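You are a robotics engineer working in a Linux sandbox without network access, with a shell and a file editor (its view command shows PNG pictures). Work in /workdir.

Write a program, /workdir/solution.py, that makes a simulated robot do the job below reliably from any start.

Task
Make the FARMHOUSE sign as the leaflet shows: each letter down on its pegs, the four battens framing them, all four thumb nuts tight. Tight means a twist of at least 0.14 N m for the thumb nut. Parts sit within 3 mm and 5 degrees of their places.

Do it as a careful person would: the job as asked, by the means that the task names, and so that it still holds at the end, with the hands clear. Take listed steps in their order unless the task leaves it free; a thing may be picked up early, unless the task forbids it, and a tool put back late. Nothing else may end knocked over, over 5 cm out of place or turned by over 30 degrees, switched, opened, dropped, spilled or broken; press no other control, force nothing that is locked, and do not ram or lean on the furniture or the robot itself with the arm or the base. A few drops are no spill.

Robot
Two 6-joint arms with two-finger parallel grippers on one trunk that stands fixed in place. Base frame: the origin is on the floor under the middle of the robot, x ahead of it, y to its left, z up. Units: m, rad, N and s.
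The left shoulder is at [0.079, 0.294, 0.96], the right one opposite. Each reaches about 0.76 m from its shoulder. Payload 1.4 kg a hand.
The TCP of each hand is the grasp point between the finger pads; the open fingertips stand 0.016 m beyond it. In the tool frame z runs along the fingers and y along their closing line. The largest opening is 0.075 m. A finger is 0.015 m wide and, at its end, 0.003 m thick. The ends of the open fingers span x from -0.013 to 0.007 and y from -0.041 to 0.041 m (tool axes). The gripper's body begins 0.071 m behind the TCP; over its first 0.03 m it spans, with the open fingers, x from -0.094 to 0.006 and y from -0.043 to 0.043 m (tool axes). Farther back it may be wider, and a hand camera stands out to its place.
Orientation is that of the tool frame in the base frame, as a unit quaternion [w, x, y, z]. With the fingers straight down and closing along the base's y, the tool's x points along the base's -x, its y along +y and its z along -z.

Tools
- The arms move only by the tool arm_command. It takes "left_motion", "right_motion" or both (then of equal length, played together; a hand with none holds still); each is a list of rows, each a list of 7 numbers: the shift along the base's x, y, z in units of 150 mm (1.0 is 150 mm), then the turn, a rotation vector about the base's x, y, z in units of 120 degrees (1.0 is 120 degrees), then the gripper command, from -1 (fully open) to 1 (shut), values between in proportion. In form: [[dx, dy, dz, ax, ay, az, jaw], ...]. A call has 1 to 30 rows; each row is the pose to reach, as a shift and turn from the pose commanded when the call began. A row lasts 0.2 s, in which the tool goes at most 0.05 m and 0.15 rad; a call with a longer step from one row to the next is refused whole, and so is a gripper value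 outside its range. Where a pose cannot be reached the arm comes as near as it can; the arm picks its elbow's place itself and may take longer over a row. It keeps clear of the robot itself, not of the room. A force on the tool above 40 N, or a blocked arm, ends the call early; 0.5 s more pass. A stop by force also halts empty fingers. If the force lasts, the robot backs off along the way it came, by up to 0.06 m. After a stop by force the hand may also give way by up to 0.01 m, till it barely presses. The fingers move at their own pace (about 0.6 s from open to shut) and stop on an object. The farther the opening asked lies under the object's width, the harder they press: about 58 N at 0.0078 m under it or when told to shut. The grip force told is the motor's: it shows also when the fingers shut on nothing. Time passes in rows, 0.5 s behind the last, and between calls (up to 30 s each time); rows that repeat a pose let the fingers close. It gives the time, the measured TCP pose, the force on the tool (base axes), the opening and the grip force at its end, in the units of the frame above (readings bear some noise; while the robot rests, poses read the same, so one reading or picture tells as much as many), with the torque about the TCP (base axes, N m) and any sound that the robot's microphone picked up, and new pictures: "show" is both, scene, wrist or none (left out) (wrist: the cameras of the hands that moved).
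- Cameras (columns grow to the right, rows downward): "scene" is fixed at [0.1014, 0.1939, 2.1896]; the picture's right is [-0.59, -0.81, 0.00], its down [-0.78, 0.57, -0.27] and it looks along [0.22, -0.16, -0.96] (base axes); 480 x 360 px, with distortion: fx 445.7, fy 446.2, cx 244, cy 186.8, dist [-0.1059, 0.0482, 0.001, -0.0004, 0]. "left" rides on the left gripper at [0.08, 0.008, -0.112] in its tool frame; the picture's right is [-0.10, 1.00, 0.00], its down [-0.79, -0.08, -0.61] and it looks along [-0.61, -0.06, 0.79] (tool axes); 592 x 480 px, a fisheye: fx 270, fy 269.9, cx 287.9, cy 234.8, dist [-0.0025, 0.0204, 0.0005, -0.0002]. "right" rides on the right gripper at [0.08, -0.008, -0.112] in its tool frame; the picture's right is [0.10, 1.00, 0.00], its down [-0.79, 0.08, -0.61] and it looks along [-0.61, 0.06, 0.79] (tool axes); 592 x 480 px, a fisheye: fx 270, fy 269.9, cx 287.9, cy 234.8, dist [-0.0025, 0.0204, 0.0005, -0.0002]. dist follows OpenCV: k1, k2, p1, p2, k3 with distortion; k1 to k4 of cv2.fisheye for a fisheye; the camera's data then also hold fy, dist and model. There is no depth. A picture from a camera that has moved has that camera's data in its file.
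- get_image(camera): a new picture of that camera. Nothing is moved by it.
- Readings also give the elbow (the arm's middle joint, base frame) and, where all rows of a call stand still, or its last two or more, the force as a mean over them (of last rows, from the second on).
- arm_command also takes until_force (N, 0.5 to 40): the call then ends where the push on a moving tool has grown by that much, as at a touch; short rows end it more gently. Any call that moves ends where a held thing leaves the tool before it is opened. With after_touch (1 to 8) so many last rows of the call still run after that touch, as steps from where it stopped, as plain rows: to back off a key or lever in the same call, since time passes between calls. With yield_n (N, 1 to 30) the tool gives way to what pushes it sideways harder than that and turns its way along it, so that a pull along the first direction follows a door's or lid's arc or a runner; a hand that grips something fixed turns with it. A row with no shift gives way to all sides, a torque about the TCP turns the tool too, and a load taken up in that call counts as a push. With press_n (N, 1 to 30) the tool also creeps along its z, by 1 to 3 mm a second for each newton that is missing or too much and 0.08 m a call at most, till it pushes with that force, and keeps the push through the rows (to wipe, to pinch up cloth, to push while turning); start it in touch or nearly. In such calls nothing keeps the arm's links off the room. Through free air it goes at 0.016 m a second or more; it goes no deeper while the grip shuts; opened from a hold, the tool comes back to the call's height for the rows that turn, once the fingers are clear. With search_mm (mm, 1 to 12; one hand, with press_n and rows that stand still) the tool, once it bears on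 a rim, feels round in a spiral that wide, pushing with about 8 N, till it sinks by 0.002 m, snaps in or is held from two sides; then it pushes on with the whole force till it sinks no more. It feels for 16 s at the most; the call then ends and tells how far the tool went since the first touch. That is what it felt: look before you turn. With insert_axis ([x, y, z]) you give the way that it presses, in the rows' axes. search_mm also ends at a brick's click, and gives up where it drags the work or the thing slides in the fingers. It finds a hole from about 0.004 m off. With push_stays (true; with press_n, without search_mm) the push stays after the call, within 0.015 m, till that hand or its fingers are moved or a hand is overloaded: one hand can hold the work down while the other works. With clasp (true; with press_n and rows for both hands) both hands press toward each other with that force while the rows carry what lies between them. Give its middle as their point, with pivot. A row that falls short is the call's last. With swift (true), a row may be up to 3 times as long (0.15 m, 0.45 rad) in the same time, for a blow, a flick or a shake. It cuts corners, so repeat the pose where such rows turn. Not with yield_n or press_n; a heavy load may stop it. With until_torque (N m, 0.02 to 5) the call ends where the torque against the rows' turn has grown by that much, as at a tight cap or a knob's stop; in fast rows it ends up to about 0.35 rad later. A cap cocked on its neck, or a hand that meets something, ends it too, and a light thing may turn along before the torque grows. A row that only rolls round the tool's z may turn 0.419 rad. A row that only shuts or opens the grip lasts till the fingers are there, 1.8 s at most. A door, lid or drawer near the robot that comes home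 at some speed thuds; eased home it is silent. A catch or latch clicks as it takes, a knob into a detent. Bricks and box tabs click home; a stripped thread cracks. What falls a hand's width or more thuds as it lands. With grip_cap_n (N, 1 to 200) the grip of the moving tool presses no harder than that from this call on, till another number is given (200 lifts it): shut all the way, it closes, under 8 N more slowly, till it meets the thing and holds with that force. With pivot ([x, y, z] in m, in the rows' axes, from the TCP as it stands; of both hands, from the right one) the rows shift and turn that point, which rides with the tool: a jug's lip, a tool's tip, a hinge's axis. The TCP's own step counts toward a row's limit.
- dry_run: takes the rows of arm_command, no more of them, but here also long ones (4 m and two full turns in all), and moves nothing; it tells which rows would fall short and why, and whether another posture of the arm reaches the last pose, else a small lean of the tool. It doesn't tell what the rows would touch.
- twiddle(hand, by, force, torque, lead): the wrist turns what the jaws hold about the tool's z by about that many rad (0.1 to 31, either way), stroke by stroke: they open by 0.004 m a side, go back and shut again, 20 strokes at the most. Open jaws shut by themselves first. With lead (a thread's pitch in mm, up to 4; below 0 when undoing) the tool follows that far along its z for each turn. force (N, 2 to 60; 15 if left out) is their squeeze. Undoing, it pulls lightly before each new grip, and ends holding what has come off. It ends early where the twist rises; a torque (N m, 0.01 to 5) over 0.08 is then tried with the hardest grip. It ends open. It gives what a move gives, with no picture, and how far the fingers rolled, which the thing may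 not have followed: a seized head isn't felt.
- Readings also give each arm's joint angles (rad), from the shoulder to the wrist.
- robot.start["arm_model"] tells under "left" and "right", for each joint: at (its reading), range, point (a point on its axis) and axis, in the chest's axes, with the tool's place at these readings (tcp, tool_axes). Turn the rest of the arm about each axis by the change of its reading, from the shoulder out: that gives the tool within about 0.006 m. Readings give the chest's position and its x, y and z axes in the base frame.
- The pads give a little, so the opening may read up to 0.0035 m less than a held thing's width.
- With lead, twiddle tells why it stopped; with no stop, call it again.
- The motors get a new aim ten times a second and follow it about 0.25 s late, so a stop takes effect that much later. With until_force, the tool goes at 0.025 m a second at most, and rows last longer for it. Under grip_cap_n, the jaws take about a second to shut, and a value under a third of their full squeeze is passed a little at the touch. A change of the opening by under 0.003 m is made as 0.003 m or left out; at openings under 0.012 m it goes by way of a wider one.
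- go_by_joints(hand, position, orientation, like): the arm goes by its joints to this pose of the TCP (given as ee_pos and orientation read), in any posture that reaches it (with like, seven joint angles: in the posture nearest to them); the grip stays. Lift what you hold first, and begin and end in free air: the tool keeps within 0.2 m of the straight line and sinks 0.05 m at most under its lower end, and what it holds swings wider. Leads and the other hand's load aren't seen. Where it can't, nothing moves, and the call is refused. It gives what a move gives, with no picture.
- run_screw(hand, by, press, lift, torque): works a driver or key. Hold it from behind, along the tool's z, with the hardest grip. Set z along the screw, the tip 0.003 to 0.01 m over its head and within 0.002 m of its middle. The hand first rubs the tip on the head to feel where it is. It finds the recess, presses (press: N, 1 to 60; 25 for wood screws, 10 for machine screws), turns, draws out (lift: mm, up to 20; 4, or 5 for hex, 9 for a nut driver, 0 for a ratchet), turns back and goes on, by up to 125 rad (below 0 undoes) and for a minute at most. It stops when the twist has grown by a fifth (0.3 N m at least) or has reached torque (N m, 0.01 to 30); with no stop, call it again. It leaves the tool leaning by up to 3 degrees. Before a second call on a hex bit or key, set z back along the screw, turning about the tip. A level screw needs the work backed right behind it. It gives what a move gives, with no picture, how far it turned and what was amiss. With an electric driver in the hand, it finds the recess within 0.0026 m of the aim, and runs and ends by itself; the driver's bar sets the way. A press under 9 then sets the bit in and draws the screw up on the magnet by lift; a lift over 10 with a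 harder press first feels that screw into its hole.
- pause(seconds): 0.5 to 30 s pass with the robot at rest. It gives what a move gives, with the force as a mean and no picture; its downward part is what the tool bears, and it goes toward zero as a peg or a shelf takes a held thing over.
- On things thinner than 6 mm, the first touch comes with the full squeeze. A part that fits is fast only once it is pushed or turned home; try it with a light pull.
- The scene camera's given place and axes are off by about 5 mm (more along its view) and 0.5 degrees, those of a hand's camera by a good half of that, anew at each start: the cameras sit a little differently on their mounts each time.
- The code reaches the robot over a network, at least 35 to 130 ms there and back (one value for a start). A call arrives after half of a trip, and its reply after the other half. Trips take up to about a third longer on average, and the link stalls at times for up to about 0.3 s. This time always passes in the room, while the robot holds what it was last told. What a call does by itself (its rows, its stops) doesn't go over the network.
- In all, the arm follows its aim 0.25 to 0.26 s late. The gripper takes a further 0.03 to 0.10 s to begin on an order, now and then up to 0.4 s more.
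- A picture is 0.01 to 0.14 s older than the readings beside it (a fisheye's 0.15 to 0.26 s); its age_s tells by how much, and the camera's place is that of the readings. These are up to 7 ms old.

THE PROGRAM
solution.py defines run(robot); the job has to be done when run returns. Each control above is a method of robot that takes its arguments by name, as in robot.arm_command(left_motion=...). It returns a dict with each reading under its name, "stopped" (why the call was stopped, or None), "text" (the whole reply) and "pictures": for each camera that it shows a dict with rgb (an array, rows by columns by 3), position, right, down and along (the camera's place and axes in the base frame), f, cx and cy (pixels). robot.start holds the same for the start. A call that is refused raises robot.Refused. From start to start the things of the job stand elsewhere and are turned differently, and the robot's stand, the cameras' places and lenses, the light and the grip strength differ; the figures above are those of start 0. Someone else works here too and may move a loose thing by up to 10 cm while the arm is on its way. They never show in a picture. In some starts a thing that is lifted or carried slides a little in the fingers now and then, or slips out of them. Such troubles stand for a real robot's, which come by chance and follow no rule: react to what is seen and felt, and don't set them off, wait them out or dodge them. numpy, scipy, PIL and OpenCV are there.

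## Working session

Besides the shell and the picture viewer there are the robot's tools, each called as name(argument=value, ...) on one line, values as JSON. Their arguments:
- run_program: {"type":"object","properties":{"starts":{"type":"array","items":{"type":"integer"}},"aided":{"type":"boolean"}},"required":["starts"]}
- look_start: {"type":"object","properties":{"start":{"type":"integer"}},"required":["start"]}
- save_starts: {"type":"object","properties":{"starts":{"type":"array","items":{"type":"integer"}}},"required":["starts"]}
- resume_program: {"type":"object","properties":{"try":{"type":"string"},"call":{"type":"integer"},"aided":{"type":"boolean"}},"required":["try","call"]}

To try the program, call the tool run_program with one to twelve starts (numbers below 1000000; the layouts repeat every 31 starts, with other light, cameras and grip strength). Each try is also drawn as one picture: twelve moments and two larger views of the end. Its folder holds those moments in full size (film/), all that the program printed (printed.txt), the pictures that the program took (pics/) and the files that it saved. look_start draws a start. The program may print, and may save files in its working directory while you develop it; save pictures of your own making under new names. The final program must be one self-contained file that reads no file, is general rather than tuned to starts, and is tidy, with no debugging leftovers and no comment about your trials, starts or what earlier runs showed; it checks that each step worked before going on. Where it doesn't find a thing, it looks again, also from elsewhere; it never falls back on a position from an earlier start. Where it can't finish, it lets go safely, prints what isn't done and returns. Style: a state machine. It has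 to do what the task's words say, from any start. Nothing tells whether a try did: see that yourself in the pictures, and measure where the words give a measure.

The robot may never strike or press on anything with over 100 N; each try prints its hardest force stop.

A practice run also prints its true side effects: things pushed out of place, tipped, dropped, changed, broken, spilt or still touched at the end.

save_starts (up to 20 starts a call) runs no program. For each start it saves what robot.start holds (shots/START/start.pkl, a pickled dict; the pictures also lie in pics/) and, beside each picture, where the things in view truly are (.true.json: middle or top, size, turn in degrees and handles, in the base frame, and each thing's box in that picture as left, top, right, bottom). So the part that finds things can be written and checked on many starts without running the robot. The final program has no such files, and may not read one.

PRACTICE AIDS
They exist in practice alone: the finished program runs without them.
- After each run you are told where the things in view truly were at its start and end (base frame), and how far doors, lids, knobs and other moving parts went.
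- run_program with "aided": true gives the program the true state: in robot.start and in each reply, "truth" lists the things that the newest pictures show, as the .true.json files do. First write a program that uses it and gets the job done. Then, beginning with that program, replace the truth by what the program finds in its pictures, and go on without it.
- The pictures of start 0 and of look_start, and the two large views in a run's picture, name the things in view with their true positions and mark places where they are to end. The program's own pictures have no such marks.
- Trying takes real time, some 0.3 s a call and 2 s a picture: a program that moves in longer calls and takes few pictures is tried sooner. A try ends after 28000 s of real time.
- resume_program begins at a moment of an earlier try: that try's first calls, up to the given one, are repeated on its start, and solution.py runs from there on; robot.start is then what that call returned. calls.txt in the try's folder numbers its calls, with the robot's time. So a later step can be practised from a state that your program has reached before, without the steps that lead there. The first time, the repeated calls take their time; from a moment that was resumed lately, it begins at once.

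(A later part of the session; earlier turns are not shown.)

```bash
cd /workdir; cat src/p8_job.py
```

```text
# ---------------------------------------------------------------- the job

ENGAGE = {"letter": PEG_HEIGHT, "short batten": STUD_HEIGHT, "long batten": STUD_HEIGHT - LONG.height / 2,
          "nut": STUD_HEIGHT - LONG.height}
CLOSE, TOLERANCE = 19 * MM, 1.1 * MM
PRESS = -5 * UP
FLOORS = (MAT_Z, 8 * MM)
AWKWARD = 5
MOST_FAILURES, MOST_TROUBLES = 12, 90
STROKE_OPENING = NUT.WIDTH + 16 * MM
LOOSE_TURNS, TWIST = 4.2, 0.27


class Job:
    """The state machine: each state is a method that returns the next one."""

    def __init__(self, robot):
        self.robot = robot
        self.cell = Cell(robot)
        self.body, self.table, self.planner = self.cell.body, self.cell.table, self.cell.planner
        self.plan = self.pull = None
        self.attempts, self.pinned, self.grasps = 0, set(), {}
        self.aims, self.origins = {}, {}
        self.troubles = self.surveys = 0

    def run(self, state):
        """Whatever goes wrong in a state leads to recovery, and to the end once even that keeps failing."""
        while state:
            try:
                state = state()
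            except Exception as trouble:
                print(f"{state.__name__}: {trouble!r}")
                self.troubles += 1
                state = self.recover if self.troubles < MOST_TROUBLES + 10 else self.report

    def wake(self):
        """Finds the board with each hand's camera."""
        for arm in self.cell.arms:
            self.body.take_command(arm)
            for x, y in ((0.33, 0.15), (0.4, 0.1), (0.28, 0.1)):
                if self.cell.see(arm).tied:
                    break
                self.cell.travel({arm: inverse(self.cell.calibration.board)
                                  @ frame(pointing(0), (x, -y * arm.outward, 0.97))})
            else:
                print("The board is not in sight.")
                return self.finish
        return self.calibrate

    def calibrate(self):
        """Looks at the board in several postures, which tells how far each arm's readings are off."""
        for arm in self.cell.arms:
            side = arm.outward
            for x, distance, yaw in ((0.18, 0.28, 0), (0.2, 0.22, 55), (0.12, 0.2, -30), (0.18, 0.2, 90)):
                self.cell.look_at(arm, (side * x, -0.01, 0), distance, (90 + side * yaw) * DEG)
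        return self.survey

    def survey(self):
        """Looks over the table until no part is missing, each time from other places."""
        aside = 0.045 * unit(spiral(self.surveys))
        self.surveys += 1
        for spots, wanted in ((SURVEY[:6], self.table.parts), (SURVEY[6:], self.table.open_parts())):
            for arm in self.cell.arms[::-1]:
                for x, y in spots:
                    spot = aside + (arm.outward * x, y, MAT_Z)
                    view = any(part.pose is None for part in wanted) and self.cell.look_at(arm, spot, 0.22)
                    for floor in FLOORS[:self.surveys] if view else ():
                        self.table.search(view, spot, 0.14, floor)
        for part in self.table.open_parts():
            part.failures += 3 * (part.pose is None)
        return self.choose

    def seek(self):
        """Looks for the missing parts where they were last seen, then everywhere."""
        for part in self.table.missing():
            for distance, yaw, end in ((0.26, None, 0.2), (0.22, 150 * DEG, -0.2), (0.22, 30 * DEG, 0.2)):
                if part.pose is None and part.last_seen is not None:
                    spot = np.r_[part.last_seen[:2] + (end * (part.shape is LONG), 0), MAT_Z]
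                    arm = min(self.cell.arms, key=lambda arm: -arm.outward * spot[0])
                    view = self.cell.look_at(arm, spot, distance, yaw)
                    for floor in FLOORS:
                        if view and part.pose is None:
                            self.table.search(view, spot, 0.15, floor)
            part.last_seen = None
        return self.survey if any(part.pose is None for part in self.table.open_parts()) else self.choose

    def choose(self):
        """Picks the next part of the present step and plans its way; one that stays missing may lie under another."""
        parts = self.table.open_parts()
        if self.troubles > MOST_TROUBLES or any(part.failures > MOST_FAILURES for part in parts):
            return self.finish
        if not parts:
            return self.tighten
        known = [part for part in parts if part.pose is not None]
        if not known or any(part.failures < 6 or part.last_seen is not None for part in parts if part.pose is None):
            return self.seek
        for part in known:
            part.pose = resting(part.shape, part.pose)
        if known[0].shape is NUT:
            return self.choose_nut
        known = [part for part in known if not self.table.buried(part)] or known
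        known.sort(key=lambda part: part.pose[1, 3] if part.shape is LONG else abs(PLACES[part.shape][0][0, 3]))
        for part in known:
            self.plan = self.planner.direct(part, part.pose)
            if self.plan and self.plan.cost < 2 + part.failures:
                return self.vet
        self.plan = min(filter(None, map(self.planner.plan, known)), key=lambda plan: plan.cost, default=None)
        for part in known:
            pull = self.planner.pull_long if part.shape is LONG else self.planner.pull_flat
            self.pull = (not self.plan or self.plan.cost > AWKWARD - part.failures) and pull(part)
            if self.pull:
                self.plan = Plan(part, {}, part.pose, None, 0)
                return self.drag
        return self.vet if self.plan else self.doubt

    def doubt(self):
        """Has the parts for which no way was found sought and measured anew."""
        for part in self.table.open_parts():
            part.failures += 3
            part.forget()
        return self.choose

    def choose_nut(self):
        """Picks the nut that lies nearest to a free stud, and plans its way once it is known how it lies."""
        def distance(part):
            return min(norm(place[:2, 3] - part.pose[:2, 3]) for place in self.table.free_places(NUT))

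        known = [part for part in self.table.open_parts() if part.pose is not None]
        part = min(known, key=lambda part: distance(part) + 0.05 * part.failures)
        for place in self.table.free_places(NUT):
            if norm((place[:3, 3] - part.pose[:3, 3]) * [1, 1, 0.5]) < 8 * MM:
                part.pose = part.place = place
                return self.choose
        self.plan = Plan(part, {}, part.pose, None, 0)
        self.pull = self.planner.pull_nut(part)
        if self.pull:
            return self.drag
        if not part.inspected:
            return self.inspect
        self.plan = self.planner.plan(part)
        if not self.plan:
            part.failures += 2
            part.forget()
        return self.vet if self.plan else self.choose

    def drag(self):
        """Brings a part that lies too far away nearer, with shut fingers."""
        part, planned, (tools, way), aims = self.plan.part, self.plan.goal, self.pull, {}
        self.cell.travel({arm: shift(z=HOVER) @ tool for arm, tool in tools.items()})
        self.body.jaws(dict.fromkeys(tools, 0.0))
        views = self.cell.locate(part, tools)
        for arm, tool in tools.items():
            if part.shape is NUT:
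                part.pose = frame(planned[:3, :3], resting(NUT, part.pose, views[arm].eye)[:3, 3])
            miss = (part.pose @ inverse(planned) @ tool - tool)[:3, 3] * [1, 1, part.shape is not NUT]
            if norm(miss[:2]) > 12 * MM:
                raise Trouble(f"the {part.shape.name} lies otherwise than planned")
            aims[arm] = shift(*miss) @ tool @ views[arm].to_arm
        self.body.settle({arm: shift(z=12 * MM) @ aim for arm, aim in aims.items()}, 3 * MM)
        self.body.move({arm: shift(z=-2 * MM) @ aim for arm, aim in aims.items()}, 0.004, free=False)
        if part.shape is LONG:
            self.body.follow({arm: self.planner.clasp(arm, way) for arm in aims}, free=False)
        else:
            self.body.move({arm: shift(*way) @ arm.tool for arm in aims}, 0.005, bearing=-3 * UP)
            self.body.relax(aims)
        self.body.move({arm: shift(z=HOVER + 10 * MM) @ arm.tool for arm in aims}, 0.01, free=False)
        part.pose = shift(*(0.8 * way)) @ part.pose
        part.failures += 1
        part.forget()
        return self.choose

    def inspect(self):
        """Looks at a nut from several sides till it is plain which way up it lies."""
        part, sights, total, clearest = self.plan.part, [], 0, (0, None)
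        for _ in range(4):
            arm, tool = self.planner.side_view(part, sights) or (None, None)
            if arm is None:
                break
            self.cell.travel({arm: tool})
            self.body.jaws({arm: STROKE_OPENING})
            view = self.cell.see(arm)
            sights.append(unit(view.eye - part.pose[:3, 3]))
            fits = fit_nut_all_ways(view, part.pose[:3, 3], self.table.solids(but=part))
            closeness = max(fit.closeness for fit in fits)
            if closeness > 0.5:
                axes = np.array([fit.pose[:3, 2] for fit in fits])
                likeness = np.array([nut_likeness(view, fit) for fit in fits])
                end_on = abs(axes[likeness.argmax()] @ sights[-1]) > 0.8
                weight = ramp(closeness, 0.5, 0.75) ** 2 * (0.1 if end_on else 1)
                total = total + weight * (likeness + 0.08 * axes @ part.laid_axis)
                clearest = max(clearest, (weight, fits), key=lambda pair: pair[0])
                if total.max() > total[axes @ axes[total.argmax()] < np.cos(45 * DEG)].max() + 0.15:
                    break
            elif not clearest[1] and len(sights) > 1:
                raise Lost(part)
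        if clearest[1]:
            part.pose = resting(NUT, clearest[1][total.argmax()].pose)
        part.inspected = True
        return self.choose

    def vet(self):
        """Has the robot confirm that it can take the plan's poses."""
        plan = self.plan
        self.cell.make_way(plan.holds)
        for arm, hold in plan.holds.items():
            for tool in (plan.part.pose @ hold.coming, plan.goal @ hold.tool):
                if not self.body.allows(arm, tool) or not self.body.allows(arm, shift(z=HOVER) @ tool):
                    return self.choose
        return self.approach

    def approach(self):
        """Brings the open hands over the part and measures it from there."""
        part, holds = self.plan.part, self.plan.holds
        planned = part.pose
        self.aims = {arm: planned @ hold.coming for arm, hold in holds.items()}
        self.cell.travel({arm: shift(z=HOVER) @ aim for arm, aim in self.aims.items()})
        self.body.jaws({arm: hold.opening for arm, hold in holds.items()})
        for height in (CLOSE, 0):
            views = self.cell.locate(part, holds, just_seen=part.shape is NUT and not height)
            if part.shape is NUT:
                part.pose = frame(planned[:3, :3], part.pose[:3, 3])
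            for arm, hold in holds.items():
                if height:
                    self.cell.check_neighbours(views[arm], part)
                change = six(inverse(planned @ hold.coming) @ part.pose @ hold.coming)
                if norm(change[:3]) > 12 * MM or norm(change[3:]) > 10 * DEG:
                    self.aims = {}
                    raise Trouble(f"the {part.shape.name} lies otherwise than planned")
            self.aims = {arm: shift(z=height) @ part.pose @ hold.coming @ views[arm].to_arm for arm, hold in holds.items()}
            if not height and any(norm((aim - arm.tool)[:2, 3]) > 3 * MM for arm, aim in self.aims.items()):
                self.body.move({arm: shift(z=CLOSE) @ aim for arm, aim in self.aims.items()}, 0.004)
            self.body.settle(self.aims, 2.5 * MM + height / 4)
        return self.grip

    def grip(self):
        """Shuts the fingers, lifts the part a little and measures how it sits in them."""
        part, holds = self.plan.part, self.plan.holds
        pressed = {arm: aim for arm, aim in self.aims.items() if holds[arm].pressed}
        rolls = bool(pressed) and part.shape is not NUT
        if rolls:
            self.body.jaws({arm: hold.width + 14 * MM for arm, hold in holds.items()})
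        if pressed:
            self.body.move({arm: shift(z=-(2 + 3 * rolls) * MM) @ aim for arm, aim in pressed.items()}, 0.003, push=-3 * UP)
        if any(arm.tool[2, 3] > aim[2, 3] + 9 * MM for arm, aim in self.aims.items()):
            raise Trouble(f"the fingers stand on the {part.shape.name}")
        aims = self.aims | {arm: shift(z=arm.tool[2, 3] - aim[2, 3]) @ aim for arm, aim in pressed.items()}
        misses = {arm: six(inverse(aims[arm]) @ arm.tool) * [1, 0, 1, 0, 1, 0] for arm in holds}
        self.origins = self.aims
        for squeeze in (7, 200) if rolls else (200,):
            self.body.jaws(dict.fromkeys(holds, 0.0), squeeze)
        if any(abs(arm.opening - hold.width) > 8 * MM for arm, hold in holds.items()):
            raise Trouble(f"the fingers missed the {part.shape.name}")
        self.cell.load = part
        self.cell.held = {arm: inverse(hold.tool @ small(misses[arm])) for arm, hold in holds.items()}
        self.body.move({arm: shift(z=25 * MM) @ arm.tool for arm in holds}, 0.01, free=False)
        self.attempts, self.pinned, self.grasps = 0, set(), {}
        return self.carry

    @property
    def loose(self):
        """The arms that hold a part which is not on its pins at their end."""
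        return [arm for arm in self.cell.held if arm not in self.pinned]

    def sight_load(self):
        """Measures the held part, and keeps for each arm the tool's pose in that part's frame."""
        cell = self.cell
        views = cell.locate(cell.load, self.loose, IN_HAND)
        self.grasps |= {arm: inverse(cell.held[arm]) @ view.to_arm for arm, view in views.items()}

    def tools_for(self, pose):
        return {arm: pose @ grasp for arm, grasp in self.grasps.items()}

    def carry(self):
        """Takes the part over its goal."""
        plan = self.plan
        self.sight_load()
        for arm, grasp in self.cell.held.items():
            tool = shift(z=GIVE * (plan.part.shape is NUT)) @ plan.goal @ inverse(grasp)
            if np.isinf(self.planner.crowding(plan.part, plan.goal, tool, arm.opening - 3 * MM, 1.5 * GIVE)):
                raise Trouble(f"the {plan.part.shape.name} sits otherwise in the fingers than planned")
        self.take_over(shift(z=10 * MM + (0 if plan.place is None else ENGAGE[plan.part.shape.kind])) @ plan.goal)
        return self.lay_down if plan.place is None else self.align

    def take_over(self, above):
        if len(self.grasps) == 1:
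            self.cell.travel(self.tools_for(above))
            return
        height = STUD_HEIGHT + 18 * MM + LONG.height / 2
        for pose in (self.cell.load.pose, above):
            self.body.move(self.tools_for(shift(z=height - pose[2, 3]) @ pose), 0.012, free=False)
< truncated lines 291-307 >
...bove the tips. A nut that did not come up is on its stud."""
        part = self.plan.part
        stray = np.interp(self.attempts, (0, 1, 4, 7), (0, 0, 1.2, 1.2) if part.shape is NUT else (0, 1, 2, 3)) * MM
        tips = shift(*(stray * unit(spiral(self.attempts)) + UP * ENGAGE[part.shape.kind])) @ self.plan.goal
        for step in range(6):
            self.sight_load()
            miss = part.pose[:3, 3] - tips[:3, 3]
            if part.shape is NUT and self.attempts and not step and miss[2] < 0.5 * MM and norm(miss[:2]) < 4 * MM:
                self.pinned = set(self.grasps)
                break
            if self.steer(tips, TOLERANCE + 0.25 * MM * max(step - 1, 0)):
                break
        else:
            self.sight_load()
        return self.engage if part.shape is NUT else self.insert

    def steer(self, tips, tolerance):
        """Corrects the hands so that the shoulders alone will lower the holes onto the tips; True if they are there."""
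        pose, rates, misses, slopes, coarse = self.plan.part.pose, {}, {}, {}, False
        for arm in self.loose:
            holes = self.holes(pose, arm)
            rates[arm] = arm.rates(holes.mean(0))
            slopes[arm] = rates[arm][:3, 1] / rates[arm][2, 1]
            errors = self.holes(tips, arm) - holes
            height = -errors[:, 2].mean()
            misses[arm] = (errors + slopes[arm] * height)[:, :2]
            coarse |= not 1.5 * MM < height < 7 * MM or np.ptp(errors[:, 2]) > 2.5 * MM
        if self.plan.part.shape is LONG:
            along = np.mean([miss[0, 0] for miss in misses.values()]) * (not self.pinned)
            misses = {arm: np.array([[along, miss[0, 1]]]) for arm, miss in misses.items()}
        worst = max(norm(miss, axis=1).max() for miss in misses.values())
        if coarse or worst > 5 * MM:
            self.body.move({arm: self.hover(arm, shift(*(slope * 4 * MM)) @ tips) for arm, slope in slopes.items()},
                           0.003, free=len(self.grasps) == 1)
        elif worst > tolerance:
            paths = {}
            for arm, own in rates.items():
                wanted = np.r_[misses[arm].mean(0), wrap(yaw_of(tips) - yaw_of(pose))]
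                wrist = np.r_[own[:2] - np.outer(slopes[arm][:2], own[2]), own[5:]][:, 3:]
                paths[arm] = [arm.joints + np.r_[0, 0, 0, np.linalg.solve(wrist, 0.8 * wanted)]]
            self.body.follow(paths, free=len(self.grasps) == 1)
        else:
            return True
        return False

    def hover(self, arm, pose):
        """The tool's pose for the held part at a pose; a batten with one end on its stud only swings about that."""
        if not self.pinned:
            return pose @ self.grasps[arm]
        way = self.holes(pose, arm)[0] - self.holes(self.plan.part.pose, arm)[0]
        return shift(0, *way[1:]) @ arm.tool

    def at_tips(self):
        """The tools' poses with the holes at the tips of their pins."""
        return self.tools_for(shift(z=ENGAGE[self.plan.part.shape.kind]) @ self.plan.goal)

    def press_on(self, arms, beyond=0.0):
        """Lowers the holes onto the tips and presses lightly."""
        over, paths = self.at_tips(), {}
        for arm in arms:
            drop = min(over[arm][2, 3] - arm.tool[2, 3], -0.5 * MM) - beyond
            rate = arm.rates(self.holes(self.plan.part.pose, arm).mean(0))[2, 1]
            paths[arm] = list(np.linspace(arm.joints, arm.joints + np.eye(6)[1] * drop / rate, 4)[1:])
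        self.body.follow(paths, push=PRESS)

    def all_pinned(self):
        """Notes the hands that have sunk below the tips."""
        self.pinned |= {arm for arm, tool in self.at_tips().items() if arm.tool[2, 3] < tool[2, 3] - 4.5 * MM}
        return len(self.pinned) == len(self.grasps)

    def insert(self):
        """Presses the holes onto their pins; a part that stands on the tips is stirred."""
        alone = len(self.grasps) == 1
        self.press_on(self.loose)
        for force in (1.5, 2.2) if self.plan.part.shape.kind == "letter" else (2.2,):
            if not self.all_pinned():
                self.body.stir(self.loose, force, 0.12 * force * alone)
        return self.retry if not self.all_pinned() else self.seat if alone else self.interlock

    def seat(self):
        """Pushes a part down along its pins, and eases it where it catches."""
        (arm, home), = self.tools_for(self.plan.goal).items()
        for force in (0, 2, 3.2):
            if force:
                self.body.move({arm: shift(z=2 * MM) @ arm.tool}, 0.003, push=PRESS / 2)
                self.body.stir([arm], force)
            self.body.move({arm: home}, 0.004, push=PRESS)
            if arm.tool[2, 3] < home[2, 3] + ENGAGE[self.plan.part.shape.kind] / 3.5:
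                return self.release
        self.pinned = set()
        return self.retry

    def interlock(self):
        """Pushes a long batten down between the short ones, bearing aside so that its laps clear their steps."""
        home, outward = self.tools_for(self.plan.goal), np.sign(self.plan.goal[1, 3])
        for along, across in ((0, 1.5), (0, 2.5), (2, 1.5), (-2, 1.5), (0, -1), (3, 2.5), (-3, 2.5)):
            self.body.move(home, 0.004, push=PRESS, bearing=(along, outward * across, 0))
            if all(arm.tool[2, 3] < tool[2, 3] + 4 * MM for arm, tool in home.items()):
                return self.release
            self.body.relax(home)
            self.body.move({arm: shift(z=3 * MM) @ arm.tool for arm in home}, 0.003, free=False)
        self.pinned = set()
        return self.retry

    def engage(self):
        """Sets the nut over its stud. Where it comes to stand on the tip, that tells how it sits in the fingers."""
        cell, part = self.cell, self.plan.part
        (arm,) = self.grasps
        self.press_on([arm], 2 * MM)
        for force in (0, min(1.5 + 0.3 * self.attempts, 3)):
            if force:
                self.body.stir([arm], force)
            view = cell.locate(part, [arm], IN_HAND)[arm]
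            miss = part.pose[:3, 3] - self.plan.place[:3, 3]
            if miss[2] < ENGAGE["nut"] - 2.5 * MM or self.pinned:
                self.grasps = {arm: inverse(cell.held[arm]) @ view.to_arm}
                return self.start_thread if norm(miss[:2]) < 4 * MM or self.pinned else self.retry
        if miss[2] > ENGAGE["nut"] - 0.8 * MM:
            sight = part.pose[:3, 3] - view.eye
            depth = max(ENGAGE["nut"] - miss[2], -8 * MM)
            cell.held[arm] = inverse(view.tool) @ shift(*(sight * depth / sight[2])) @ part.pose
        return self.retry

    def start_thread(self):
        """Gives the nut a first turn under a light push."""
        cell, plan = self.cell, self.plan
        (arm, grasp), = self.grasps.items()
        plan.part.pose, plan.part.place, plan.part.failures = plan.place, plan.place, 0
        cell.held, cell.load = {}, None
        path = self.planner.swing(arm, plan.place, grasp, arm.tool[2, 3] - 3 * MM, NUT_YAW)
        self.body.follow({arm: path[::-1]}, free=False)
        self.body.relax([arm])
        return self.run_down

    def strokes(self, arm, part, turns, squeeze):
        """Turns a nut stroke by stroke, with a grip so light that it slips once the nut is seated."""
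        path = self.planner.stroke(arm, part)
        for _ in range(max(round(turns * 2 * np.pi / max(path[-1][5] - path[0][5], 1)), 1)):
            self.body.stroke(arm, path, STROKE_OPENING, squeeze)
            if arm.opening < NUT.WIDTH - 5 * MM:
                raise Trouble("the thumb nut slipped out of the fingers")
        self.body.jaws({arm: STROKE_OPENING})
        return path

    def run_down(self):
        """Runs the nut down to just above the batten, so that the frame stays level for the other nuts."""
        (arm,) = self.grasps
        self.strokes(arm, self.plan.part, LOOSE_TURNS, 15)
        self.body.move({arm: shift(z=HOVER) @ arm.tool}, 0.01)
        self.cell.calibration.loosen_board(1 * MM)
        return self.choose

    def tighten(self):
        """Runs the next nut home and tightens it; each is gone over again once the others are tight."""
        loose = [part for part in self.table.parts if part.shape is NUT and part.rounds < 2 and part.failures <= MOST_FAILURES]
        if not loose:
            return self.finish
        part = min(loose, key=lambda part: (part.rounds, part.place[0, 3] * (-1) ** part.rounds))
        self.plan = Plan(part, {}, part.place, part.place, 0)
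        arm = max(self.cell.arms, key=lambda arm: arm.outward * part.place[0, 3])
        path, may_be_seated = self.planner.stroke(arm, part), part.rounds or part.failures
        start = arm.tool_at(path[:5][-1 if may_be_seated else 0])
        self.cell.travel({arm: shift(z=HOVER) @ start})
        self.body.jaws({arm: STROKE_OPENING})
        self.body.move({arm: start @ self.cell.see(arm).to_arm}, 0.007)
        for turns in (0 if may_be_seated else 1.9, 0.7, 1.3, 2):
            if turns:
                self.body.follow({arm: path[:1]}, free=False)
                path = self.strokes(arm, part, turns, 25)
                self.body.follow({arm: path[:5]}, free=False)
            if self.wrench(arm, part, max(-arm.twist, 0.11) + TWIST):
                part.rounds += 1
                break
        else:
            part.failures += 3
        self.body.move({arm: shift(z=HOVER) @ arm.tool}, 0.01)
        self.cell.calibration.loosen_board(1 * MM)
        return self.tighten

    def wrench(self, arm, part, twist):
        """Turns a nut on with the hardest grip, in small steps; True if the wrist comes to bear that twist."""
        self.body.jaws({arm: 0.0})
        if arm.opening < NUT.WIDTH - 5 * MM:
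            raise Lost(part) if part.failures > 3 else Trouble("the fingers missed the thumb nut")
        start, step = arm.q[5], 0.035
        while arm.twist < twist and start - arm.q[5] < 1.1 and step < 0.2:
            before = arm.q[5]
            turning = np.linalg.solve(arm.rates(part.place[:3, 3]), [0, 0, 0, 0, 0, -step])
            self.body.send({arm: [arm.command + turning] * 2})
            step = 0.035 + (before - arm.q[5]) * (1.5 if arm.twist < twist - TWIST / 2 else 0.6)
        reached = arm.twist >= twist
        self.body.relax([arm])
        self.body.jaws({arm: STROKE_OPENING})
        return reached

    def retry(self):
        """Lifts the holes that have not gone on back over the tips; halfway through, also one that seemed to be on."""
        over = self.at_tips()
        if self.attempts == 3:
            self.pinned = set()
        self.body.move({arm: shift(z=12 * MM) @ over[arm] for arm in self.loose}, 0.005, free=False)
        self.attempts += 1
        if self.attempts > 7:
            raise Trouble(f"the {self.plan.part.shape.name} does not go onto its pins")
        return self.align

    def release(self):
        """Lets go and draws the hands up."""
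        cell, arms = self.cell, list(self.cell.held)
        self.body.relax(arms)
        self.body.jaws({arm: min(arm.opening + 8 * MM, FULL_OPENING) for arm in arms})
        cell.load.pose = self.plan.goal
        cell.load, cell.held = None, {}
        self.body.move({arm: shift(z=HOVER) @ arm.tool for arm in arms}, 0.01)
        return self.check

    def check(self):
        """Measures where the part has come to lie."""
        part, goal = self.plan.part, self.plan.goal
        part.failures += self.plan.place is None
        if part.shape is NUT:
            part.pose, part.inspected, part.laid_axis = resting(NUT, goal), False, goal[:3, 2]
            return self.choose
        on_studs = self.plan.place is not None and isinstance(part.shape, Batten)
        self.cell.locate(part, self.plan.holds, ON_STUDS if on_studs else LYING)
        self.cell.calibration.loosen_board(0.5 * MM)
        if self.plan.place is not None:
            misses = np.vstack([self.holes(part.pose, arm) - self.holes(goal, arm) for arm in self.plan.holds])
            if norm(misses * [1, 1, 0.6], axis=1).max() > (2.5 + on_studs) * MM:
                raise Trouble(f"the {part.shape.name} is not down on its place")
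            part.pose, part.place = goal, self.plan.place
        return self.choose

    def recover(self):
        """Frees the hands after a step that did not work."""
        cell = self.cell
        if self.plan:
            self.plan.part.failures += 1
            self.planner.tried += [(arm.side, aim) for arm, aim in self.aims.items()]
        self.aims = {}
        if cell.held and min(arm.opening for arm in cell.held) > 8 * MM:
            return self.put_back if self.origins else self.set_down
        return self.let_go

    def put_back(self):
        """Takes a part that is still in the fingers back to where it was picked up."""
        origins, self.origins = self.origins, {}
        self.body.move({arm: shift(z=HOVER) @ arm.tool for arm in origins}, 0.01, free=False)
        if len(origins) == 1:
            self.cell.travel({arm: shift(z=20 * MM) @ tool for arm, tool in origins.items()})
        else:
            self.body.move({arm: shift(z=HOVER + 20 * MM) @ tool for arm, tool in origins.items()}, free=False)
        self.body.move({arm: shift(z=-2 * MM) @ tool for arm, tool in origins.items()}, 0.004, free=False)
        return self.let_go

    def set_down(self):
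        """Lowers a part that cannot be taken back onto whatever lies under it."""
        cell = self.cell
        held, cell.held = cell.held, {}
        drop = MAT_Z - min(apply(arm.tool @ grasp, cell.load.shape.rim)[:, 2].min() for arm, grasp in held.items())
        self.body.move({arm: shift(z=drop) @ arm.tool for arm in held}, 0.005, free=False)
        return self.let_go

    def let_go(self):
        """Opens the fingers and draws the hands up; what they held has to be found again."""
        cell = self.cell
        busy = [arm for arm in cell.arms if arm not in cell.parked]
        if cell.load:
            cell.load.pose = frame(at=np.mean([arm.tool[:3, 3] for arm in busy], 0))
            cell.load.forget()
        cell.load, cell.held = None, {}
        for arm in busy:
            if arm.jaw > 0.9:
                self.body.relax([arm])
                self.body.jaws({arm: min(arm.opening + 10 * MM, FULL_OPENING)})
        for arm in busy:
            if arm.tool[2, 3] < 60 * MM:
                self.body.move({arm: shift(z=HOVER) @ arm.tool})
        return self.choose

    def finish(self):
        """Clears the hands."""
        for arm in self.cell.arms:
            self.cell.park(arm)
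        return self.report

    def report(self):
        """Tells what is not done."""
        left = [part.shape.name for part in self.table.parts if part.place is None or part.shape is NUT and not part.rounds]
        print("Not done: " + ", ".join(left) if left else "The sign is finished.")
        return None


def run(robot):
    job = Job(robot)
    job.run(job.wake)
```

```bash
cd /workdir; sed -n 298,335p src/p6_plan.py; cat dev/cov2.py; cat dev/st1.py; cat dev/ed.py
```

```text
    def put_cost(self, arm, part, goal, hold):
        """The cost of putting a held part down."""
        tool = shift(z=GIVE * (part.shape is NUT and goal[2, 3] > LONG.height)) @ goal @ hold.tool
        if apply(tool, BODY_POINTS)[:, 2].min() < MAT_Z + 6 * MM:
            return np.inf
        cost = pose_cost(arm, tool)
        return cost if np.isinf(cost) else cost + self.crowding(part, goal, tool, hold.width, GIVE * hold.pressed)

    def crowding(self, part, goal, tool, width, give):
        """How cramped a hand is that puts a part down; give is how far the fingertips may reach below the ground."""
        points = apply(tool, hand_points(width + 5 * MM))
        gap = hand_gap(part, self.obstacles(part, goal), points)
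        if gap < 0.5 * MM or height_above_ground(points + UP * give) < 0.5 * MM:
            return np.inf
        return max(4 - gap / MM, 0) ** 2 / 6

    def picks(self, part, pose, pitches=SCREWING_PITCHES):
        """For each team of arms, the holds that each of them can get, cheapest first."""
        shape = part.shape
        for team in [self.arms] if shape is LONG else [[arm] for arm in self.arms]:
            far = pitches is FETCHING_PITCHES and part.failures > 3 and 0.65 < norm(team[0].offset(pose[:3, 3])) < 0.78
            for lean in BATTEN_LEANS if isinstance(shape, Batten) else FAR_NUT_LEANS if far else [0]:
                options = {}
                for arm in team:
                    holds = (holds_on_nut(pose, pitches[-2:] if far else pitches, lean) if shape is NUT
                             else self.holds(arm, shape, pose, lean))
                    costs = [(self.pick_cost(arm, part, pose, hold), hold) for hold in holds]
                    options[arm] = sorted((pair for pair in costs if np.isfinite(pair[0])), key=lambda pair: pair[0])
                if all(options.values()):
                    yield options
                    if max(own[0][0] for own in options.values()) < 0.6:
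                        break

    @staticmethod
    def holds(arm, shape, pose, lean):
        """The holds on a flat part; on a long batten, those at the arm's own end that look outward."""
        if shape is not LONG:
from show import *
from harness import loads
from multiprocessing import Pool
LAY=pickle.load(open('/tmp/lay.pkl','rb'))
CK=pickle.load(open('/workdir/runs/033_start98/ck.pkl','rb'));B=CK[303][3]
from scipy.optimize import linprog
def settle(sh,pose):
    if sh is NUT: return lying(sh,np.eye(3),pose[:3,3])
    R=turn(UP*yaw_of(pose));pts=sh.rim[:,:2]@R[:2,:2].T;w=pts+pose[:2,3]
    fl=np.where((abs(w-MAT_PLACE[:2,3])<MAT.outline.max(0)).all(1),MAT_Z,TABLE_Z)
    z,a,b=linprog([1,0,0],-np.c_[np.ones(len(pts)),pts],-fl,bounds=[(None,None)]*3).x
    R=turn([np.arctan(b),-np.arctan(a),0])@R
    return frame(R,np.r_[pose[:2,3],z]+R[:,2]*sh.height/2)
def case(i):
    rng=np.random.default_rng(i)
    while 1:
        s=rng.choice(list(LAY));name,pose=LAY[s][1][rng.integers(len(LAY[s][1]))];sh=SH[name]
        if sh.kind not in KINDS : continue
        a=rng.uniform(0,7);d=rng.uniform(.04,.1);at=pose[:3,3]+d*np.array([np.cos(a),np.sin(a),0])
        p=settle(sh,frame(turn(UP*rng.uniform(0,7)),at))
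        if at[1]<-.18 or gap_to([BOARD_SOLID],apply(p,sh.rim)*[1,1,0]+[0,0,-.005])<.005 or apply(p,sh.rim)[:,0].max()>.59: continue
        return s,sh,p
def one(i):
    s,sh,pose=case(i);j=loads(B);j.cell.calibration.state[:4]=LAY[s][0];j.planner.tried=[]
    for p in j.table.parts:
        done=STEPS.index(p.shape.kind)<STEPS.index(sh.kind) or (sh.kind=='letter' and p.shape.kind=='letter' and p.shape is not sh)
        p.place=None;p.pose=None;p.failures=0
    for p in j.table.parts:
        if STEPS.index(p.shape.kind)<STEPS.index(sh.kind) or (sh.kind=='letter' and p.shape.kind=='letter' and p.shape is not sh): p.place=p.pose=j.table.free_places(p.shape)[0]
    same=[p for p in j.table.parts if p.shape is sh];part=same[0];part.pose=pose
    for p in same[1:]:
        p.place=p.pose=max(j.table.free_places(sh),key=lambda q:norm(q[:2,3]-pose[:2,3]))
    log=[]
    for k in range(7):
        part.inspected=True;keep=part.pose;st=j.choose()
        if st.__name__=='choose_nut': st=st()
        n=st.__name__
        if n=='vet': log.append('%s%.1f'%('stop' if j.plan.place is None else 'direct',j.plan.cost));break
        if n=='drag': log.append('drag'+mm(j.pull[1][:2],0));part.pose=settle(sh,shift(*(.85*j.pull[1]))@keep);part.failures+=1
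        else: log.append('-');part.pose=keep;part.failures+=3*(n=='doubt')
    return i,s,sh.name,pose,log
if __name__=='__main__':
    KINDS=sys.argv[1].split(',');R=Pool(2).map(one,range(int(sys.argv[2])),1);bad=0
    for i,s,n,p,log in R:
        b=log[-1][0] not in 'sd' or log[-1][:4]=='drag';bad+=b
        if b or len(log)>1: print('BAD' if b else '   ',i,s,n,mm(p[:2,3],0),round(yaw_of(p)/DEG),'t%.0f'%(tilt_of(p)/DEG),'bx%.2f'%LAY[s][0][0],*log)
    print(bad,len(R))
from show import *
from harness import loads
def desc(pl):
    return '%s %s cost%.1f at%s yaw%.0f tilt%.0f '%(pl.part.shape.name,'stop' if pl.place is None else '',pl.cost,mm(pl.part.pose[:3,3],0),yaw_of(pl.part.pose)/DEG,tilt_of(pl.part.pose)/DEG)+' '.join('%s w%.0f o%.0f p%.0f l%.0f cam%s'%(a.side,h.width*1e3,h.opening*1e3,np.arcsin((pl.part.pose@h.coming)[2,0])/-DEG,np.arcsin((pl.part.pose@h.coming)[2,1])/DEG,mm((a.calibration.board@pl.part.pose@h.coming@a.mount)[:3,3],0)) for a,h in pl.holds.items())
CK=pickle.load(open('/workdir/runs/034_start140/ck.pkl','rb'))
for n in (174,176,179):
    job=loads(CK[170][3]);v,e=view('034_start140',n);R=[p for p in job.table.parts if p.shape.name=='R'][0]
    spot=np.r_[R.last_seen[:2],MAT_Z]
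    for fl in FLOORS:
        if R.pose is None: job.table.search(v,spot,.15,fl)
        print(n,fl,[(p.shape.name,mm(p.pose[:3,3],0),'%.0f'%(tilt_of(p.pose)/DEG),job.table.buried(p)) for p in job.table.parts if p.pose is not None and p.shape.name in 'RA'])
    if R.pose is not None:
        A=[p for p in job.table.parts if p.shape.name=='A'][0]
        s=job.choose();print(s.__name__,job.plan and desc(job.plan)); pl=job.planner.plan(R);print(pl and desc(pl))
CK=pickle.load(open('/workdir/runs/034_start146/ck.pkl','rb'))
job=loads(CK[213][3])
for p in job.table.open_parts():
    t=time.time();pl=job.planner.plan(p);print(p.shape.name,mm(apply(job.cell.calibration.board,p.pose[:3,3]),0),pl and desc(pl),'pull',bool(job.planner.pull_flat(p)),'%.1fs'%(time.time()-t))
s=job.choose();print(s.__name__,job.plan and desc(job.plan))
def sub(p,*pairs):
    import glob
    p=glob.glob('/workdir/src/'+p+'*')[0];s=open(p).read()
    for a,b in zip(pairs[::2],pairs[1::2]):
        if isinstance(a,tuple):
            assert s.count(a[0])==1,(p,a,s.count(a[0]));i=s.index(a[0]);j=s.index(a[1],i) if a[1] else len(s);s=s[:i]+b+s[j:]
        else:
            assert s.count(a)==1,(p,a,s.count(a));s=s.replace(a,b)
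    open(p,'w').write(s)
```

```bash
cd /workdir; cat runs/035_start175/printed.txt | head -60; echo ------; cat runs/035_start177/printed.txt | head -60; ls runs/035_start177 | head; sed -n 215,260p runs/035_start177/calls.txt | cut -c1-220
```

```text
Not done: thumb nut, thumb nut, thumb nut, thumb nut
------
approach: Trouble('the move ended early: out of reach')
check: Trouble('the S is not down on its place')
approach: Trouble('the move ended early: stopped in row 13 (right hand): the arm was blocked (hand on something outside); the commanded pose is now the measured one')
approach: Trouble('the move ended early: stopped in row 19 (right hand): the arm was blocked (hand on something outside); the commanded pose is now the measured one')
approach: Trouble('the move ended early: stopped in row 14 (right hand): the arm was blocked (hand on something outside); the commanded pose is now the measured one')
approach: Lost('the S does not show where it should be')
seek: Trouble('the move ended early: stopped in row 15 (right hand): the arm was blocked (hand on something outside); the commanded pose is now the measured one')
seek: Trouble('the move ended early: stopped in row 11 (right hand): the arm was blocked (hand on something outside); the commanded pose is now the measured one')
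seek: Trouble('the move ended early: stopped in row 11 (right hand): the arm was blocked (hand on something outside); the commanded pose is now the measured one')
seek: Trouble('the move ended early: stopped in row 11 (right hand): the arm was blocked (hand on something outside); the commanded pose is now the measured one')
seek: Trouble('the move ended early: stopped in row 11 (right hand): the arm was blocked (hand on something outside); the commanded pose is now the measured one')
seek: Trouble('the move ended early: stopped in row 12 (right hand): the arm was blocked (hand on something outside); the commanded pose is now the measured one')
seek: Trouble('the move ended early: stopped in row 12 (right hand): the arm was blocked (hand on something outside); the commanded pose is now the measured one')
Not done: A, H, S, E, short batten, short batten, long batten, long batten, thumb nut, thumb nut, thumb nut, thumb nut
calls.txt
film
film.png
pics
printed.txt
solution.py
215 313.7 s arm_command
216 313.8 s get_image
217 318.9 s arm_command
218 320.9 s arm_command
219 321.0 s get_image
220 322.8 s arm_command
221 322.9 s get_image
222 324.4 s arm_command
223 324.5 s get_image
224 325.8 s arm_command
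225 325.9 s get_image
226 328.2 s arm_command
227 330.4 s arm_command
228 331.4 s arm_command
229 337.5 s arm_command
230 339.3 s arm_command
231 339.4 s get_image
232 351.1 s arm_command
233 351.4 s dry_run
234 351.5 s dry_run
235 351.6 s dry_run
236 351.7 s dry_run
237 354.9 s arm_command
238 355.2 s dry_run
239 355.6 s dry_run
240 355.7 s dry_run
241 355.8 s dry_run
242 356.6 s go_by_joints
243 357.7 s pause
244 362.1 s arm_command
245 362.3 s dry_run
246 362.5 s dry_run
247 362.6 s dry_run
248 362.7 s dry_run
249 363.5 s go_by_joints
250 364.6 s pause
251 367.9 s arm_command
252 368.2 s dry_run
253 368.3 s dry_run
254 368.4 s dry_run
255 368.5 s dry_run
256 369.4 s go_by_joints
257 370.5 s pause
258 373.7 s arm_command
259 374.9 s arm_command
260 375.0 s get_image
```

```bash
cd /workdir; cat src/p7*.py
```

```text
# ---------------------------------------------------------------- looking and moving over the table

IN_HAND = np.array([3 * MM, 3 * MM, 3 * MM, 0.1, 0.1, 0.1])
ON_STUDS = np.array([1.5 * MM, 1.5 * MM, 1.5 * MM, 0.004, 0.004, 0.004])
NUT_IN_HAND = np.array([3 * MM, 0.5 * MM, 0.1 * MM, 0.002, 0.002, 0.002])
SURVEY = [(0.1, -0.125), (0.28, -0.125), (0.41, -0.06), (0.41, 0.08), (0.36, 0.22), (0.17, 0.15), (0.2, 0.28),
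          (0.5, 0.18), (0.5, -0.1), (0.0, 0.0), (0.2, 0.0)]


class Cell:
    """The robot at its table: pictures tied to the board, and moves that keep clear of things."""

    def __init__(self, robot):
        self.body = Body(robot)
        self.calibration = self.body.calibration
        self.arms = list(self.body.arms.values())
        self.table = Table()
        self.planner = Planner(self.table, self.arms)
        self.parked = set()
        self.load, self.held = None, {}

    def see(self, arm, learn=True):
        """A picture, with its tool's pose fitted to the board where that is in sight."""
        view = self.body.look(arm)
        doubt = self.calibration.doubt(arm.side, arm.q, arm.way)
        if np.trace(doubt[3:, 3:]) > 0.03 ** 2:
            view.tool = self.calibration.board @ arm.tool
            board = find_board(view, self.calibration.state[2])
            view.tool = arm.tool if board is None else inverse(board) @ view.tool
            doubt = doubt if board is None else 100 * MODEL_DOUBT
        fit = self.tie(arm, view, doubt)
        if not view.tied and arm.gains is not None and (np.abs(view.tool[:3, 3]) < (0.33, 0.09, 0.1)).all():
            fit = self.find_pushed_board(arm, view)
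        if view.tied:
            view.tool = fit.pose
            if learn:
                self.calibration.update(arm.side, arm.q, arm.way, fit.pose, fit.information)
            if arm.gains is None:
                arm.gains = colour_gains(view)
        view.to_arm = inverse(view.tool) @ arm.tool
        return view

    def tie(self, arm, view, doubt, searches=((8, 5, 3, 2, 2), (4, 3, 2, 2))):
        if arm in self.held:
            self.load.pose = view.tool @ self.held[arm]
        fit = max((fit_board(view, 4 * doubt, reaches, self.table.solids(), self.table.landmarks()) for reaches in searches),
                  key=lambda fit: fit.closeness)
        view.tied = fit.share > 0.6 and fit.count > 80
        return fit

    def find_pushed_board(self, arm, view):
        """Fits a board that has been pushed aside, from guesses ever farther out; loose parts have stayed behind."""
        calibration, before = self.calibration, self.calibration.board
        covariance = calibration.covariance.copy()
        calibration.loosen_board(7 * MM)
        doubt = calibration.doubt(arm.side, arm.q, arm.way)
        for count in range(450):
            yaw = (count % 3 - 1) * 0.3 * DEG * np.sqrt(count)
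            view.tool = frame(turn(UP * yaw) @ arm.tool[:3, :3], arm.tool[:3, 3] + 3.5 * MM * spiral(count))
            fit = self.tie(arm, view, doubt, [(8, 8, 6, 4, 3, 2, 2)])
            if fit.share > 0.77 and fit.count > 150:
                calibration.loosen_board(30 * MM)
                calibration.update(arm.side, arm.q, arm.way, fit.pose, fit.information)
                for part in self.table.parts:
                    if part.pose is not None and part.place is None:
                        part.pose = inverse(calibration.board) @ before @ part.pose
                return fit
        calibration.covariance, view.tool, view.tied = covariance, arm.tool, False
        return None

    def measure(self, view, part, pose, spread=LYING):
        """Fits a part near a pose, or gives None.

        A batten's hole counts for or against a fit; so does it for a held letter to sit as it sat before.
        """
        shape, others = part.shape, self.table.solids(but=part)
        if shape is NUT:
            return self.measure_nut(view, part, pose, others)
        by_hole = isinstance(shape, Batten) and spread is not ON_STUDS
        plane = view.tool[:3, [0, 2, 1]] if part is self.load else np.eye(3)
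        most = 0.25 if by_hole else 0.11 * (part is self.load)

        def credit(fit):
            if fit.count <= 25:
                return -1
            if by_hole:
                return np.interp(hole_contrast(view, shape, fit.pose, 0.3), (0.15, 0.3, 0.8), (-0.3, 0, most))
            return np.interp(norm(six(inverse(pose) @ fit.pose) / spread), (0.9, 1.7), (most, 0))

        def starts():
            yield pose
            yield fit_lying(view, shape, pose, others).pose
            for slide in np.array([3.5, -3.5, 7, -7, 11, -11]) * MM:
                for axis in view.tool[:3, :3].T:
                    yield shift(*(slide * axis)) @ pose
            yield from lengthwise(best.pose) * by_hole
            if best.share + credit(best) < 0.8 + 0.6 * most:
                for count in range(6, 40):
                    yield fit_lying(view, shape, shift(*(plane @ spiral(count) * 4 * MM)) @ pose, others).pose
                yield from lengthwise(best.pose) * by_hole

        best = Fit(pose)
        for start in starts():
            fit = view.fit(shape.close_edges, pose, spread, (6, 4, 2, 2), others, start=start)
            best = max(best, fit, key=lambda fit: fit.merit + 200 * credit(fit))
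            if best.share + credit(best) > 0.92 + most:
                break
        return best if best.share + credit(best) > 0.8 else None

    def measure_nut(self, view, part, pose, others):
        """A held nut shows little of itself: the grip tells its height, and the opening vouches where no fit does."""
        if part is not self.load:
            fit = fit_nut_nearby(view, pose, others)
            return fit if fit.share > 0.55 and fit.count > 20 else None
        farther = shift(*(NUT.NEARER * unit((pose[:3, 3] - view.eye) * [1, 1, 0])))
        fit = view.fit(NUT.edges, inverse(farther) @ pose, NUT_IN_HAND, (8, 5, 3, 2, 2), others)
        if fit.share > 0.6 and fit.count > 8:
            fit.pose = farther @ fit.pose
            return fit
        return Fit(pose) if abs(view.opening - NUT.WIDTH) < 4 * MM else None

    def locate(self, part, arms, spread=LYING, just_seen=False):
        """Measures a part with the cameras of the hands that are at it, and gives their views."""
        views, poses = {}, {}
        for arm in arms:
            views[arm] = self.see(arm, learn=len(self.held) < 2)
            guess = views[arm].tool @ self.held[arm] if self.held else part.pose
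            fit = self.measure(views[arm], part, guess, spread) or (just_seen and Fit(guess))
            if not fit:
                raise Lost(part)
            poses[arm] = fit.pose
        part.pose = fit.pose
        if len(arms) == 2:
            ends = {self.end_of(arm, pose): pose for arm, pose in poses.items()}
            a, b = (apply(ends[end], np.r_[part.shape.holes[end], 0]) for end in (0, 1))
            across = unit(np.cross(ends[0][:3, 2] + ends[1][:3, 2], b - a))
            part.pose = frame(np.c_[unit(b - a), across, np.cross(unit(b - a), across)], (a + b) / 2)
        for arm in self.held.keys() & views.keys():
            self.held[arm] = inverse(views[arm].tool) @ part.pose
        return views

    @staticmethod
    def end_of(arm, pose):
        """Which of a long batten's two holes is on this arm's side."""
        return int(pose[0, 0] * arm.outward > 0)

    def check_neighbours(self, view, part):
        """Measures the loose parts in sight near a part again, and forgets those that are gone."""
        for other in self.table.parts:
            if other is part or other.pose is None or other.place is not None or other.shape in (LONG, NUT):
                continue
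            if norm(other.pose[:3, 3] - part.pose[:3, 3]) < 0.1:
                shown = view.visible_edges(other.shape.edges, other.pose, self.table.solids(but=other))
                if len(shown) > 0.7 * len(other.shape.edges(apply(inverse(other.pose), view.eye))):
                    fit = self.measure(view, other, other.pose)
                    if fit:
                        other.pose = fit.pose

    def outline(self, arm):
        """Points of the hand and of what it holds, in the tool's frame."""
        points = hand_points(arm.opening)
        if arm not in self.held:
            return points
        return np.vstack([points, apply(self.held[arm], self.load.shape.rim)])

    def route(self, arm, goal):
        """True joint angles that lead up, across and down to a pose."""
        points, solids = self.outline(arm), self.table.solids(but=self.load) + PINS
        for height in (28 * MM, 42 * MM, 60 * MM) if arm in self.held else (60 * MM,):
            def raised(tool):
                rise = max(height - apply(tool, points)[:, 2].min(), 0)
                return arm.within_reach(shift(-max(over_the_wall(tool), 0), 0, rise) @ tool)

            start, end = arm.joints_for(raised(arm.tool)), arm.joints_for(raised(goal))
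            tools = [raised(arm.tool_at(joints)) for joints in np.linspace(start, end, 40)]
            if min(gap_to(solids, apply(tool, points)) for tool in tools) > 10 * MM:
                break
        steps = np.array([six(inverse(A) @ B) for A, B in zip(tools, tools[1:])])
        rows = np.r_[0, np.cumsum(np.maximum(norm(steps[:, :3], axis=1) / 0.038, norm(steps[:, 3:], axis=1) / 0.118))]
        picks = np.interp(np.linspace(0, rows[-1], int(rows[-1]) + 2), rows, np.arange(40))
        across = [arm.joints_for(between(tools[min(int(i), 38)], tools[min(int(i), 38) + 1], i - min(int(i), 38)))
                  for i in picks]
        return arm.line(arm.tool, tools[0], 0.025) + across + across[-1:] + arm.line(tools[-1], arm.within_reach(goal), 0.025)

    def make_way(self, busy):
        for arm in self.arms:
            if arm not in busy:
                self.park(arm)

    def travel(self, goals):
        """Takes arms to their poses, after the arm that has none has made way."""
        self.make_way(goals)
        self.parked -= set(goals)
        self.body.follow({arm: self.route(arm, goal) for arm, goal in goals.items()})

    def park(self, arm):
        if arm not in self.parked:
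            rest = inverse(self.calibration.board) @ frame(pointing(0), (0.33, -0.41 * arm.outward, 0.94))
            self.body.follow({arm: self.route(arm, rest)})
            self.parked.add(arm)

    def look_at(self, arm, spot, distance, yaw=None):
        tool = self.planner.viewpoint(arm, np.asarray(spot), distance, yaw)
        if tool is None:
            return None
        self.travel({arm: tool})
        return self.see(arm)
```

```bash
cd /workdir; ls runs/035_start177/film runs/035_start177/pics | head -30; ls runs/035_start177/pics | awk -F_ '$1>=196 && $1<=262' | grep json; cat runs/035_start177/pics/231_right.json; cat dev/pp.py
```

```text
runs/035_start177/film:
00_0s.png
01_25s.png
02_43s.png
03_78s.png
04_101s.png
05_129s.png
06_155s.png
07_194s.png
08_231s.png
09_288s.png
10_339s.png
11_414s.png

runs/035_start177/pics:
000_left.json
000_left.png
000_right.json
000_right.png
000_scene.json
000_scene.png
003_left.json
003_left.png
006_right.json
006_right.png
010_left.json
010_left.png
013_left.json
013_left.png
015_left.json
198_left.json
200_left.json
205_left.json
207_left.json
209_left.json
216_left.json
225_right.json
227_right.json
241_right.json
243_right.json
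249_right.json
253_right.json
255_right.json
257_right.json
259_right.json
import sys,glob,os,cv2,numpy as np,json
d=glob.glob('/workdir/runs/'+sys.argv[1])[0]
fs=sorted((f for f in glob.glob(d+'/pics/*.png') if not os.path.basename(f).startswith('000')),key=lambda f:int(os.path.basename(f).split('_')[0]))
ns=[int(l.split()[0]) for l in open(d+'/calls.txt') if 'get_image' in l];F=dict(zip(ns,fs[-len(ns):]))
a,b,cols,s=int(sys.argv[2]),int(sys.argv[3]),int(sys.argv[4]),float(sys.argv[5]);ims=[]
for n in [n for n in ns if a<=n<=b][::int(sys.argv[6]) if len(sys.argv)>6 else 1]:
    im=cv2.resize(cv2.imread(F[n]),None,fx=s,fy=s,interpolation=cv2.INTER_AREA);cv2.putText(im,'%d %s'%(n,os.path.basename(F[n])[-9:-4]),(5,20),0,.6,(0,255,255),2);ims.append(im)
    j=json.load(open(F[n][:-3]+'json'));print(n,np.round(j['position'],3),np.round(j['along'],2))
ims+=[ims[0]*0]*(-len(ims)%cols);cv2.imwrite('/workdir/v/o.png',np.vstack([np.hstack(ims[i:i+cols]) for i in range(0,len(ims),cols)]))cat: runs/035_start177/pics/231_right.json: No such file or directory
```

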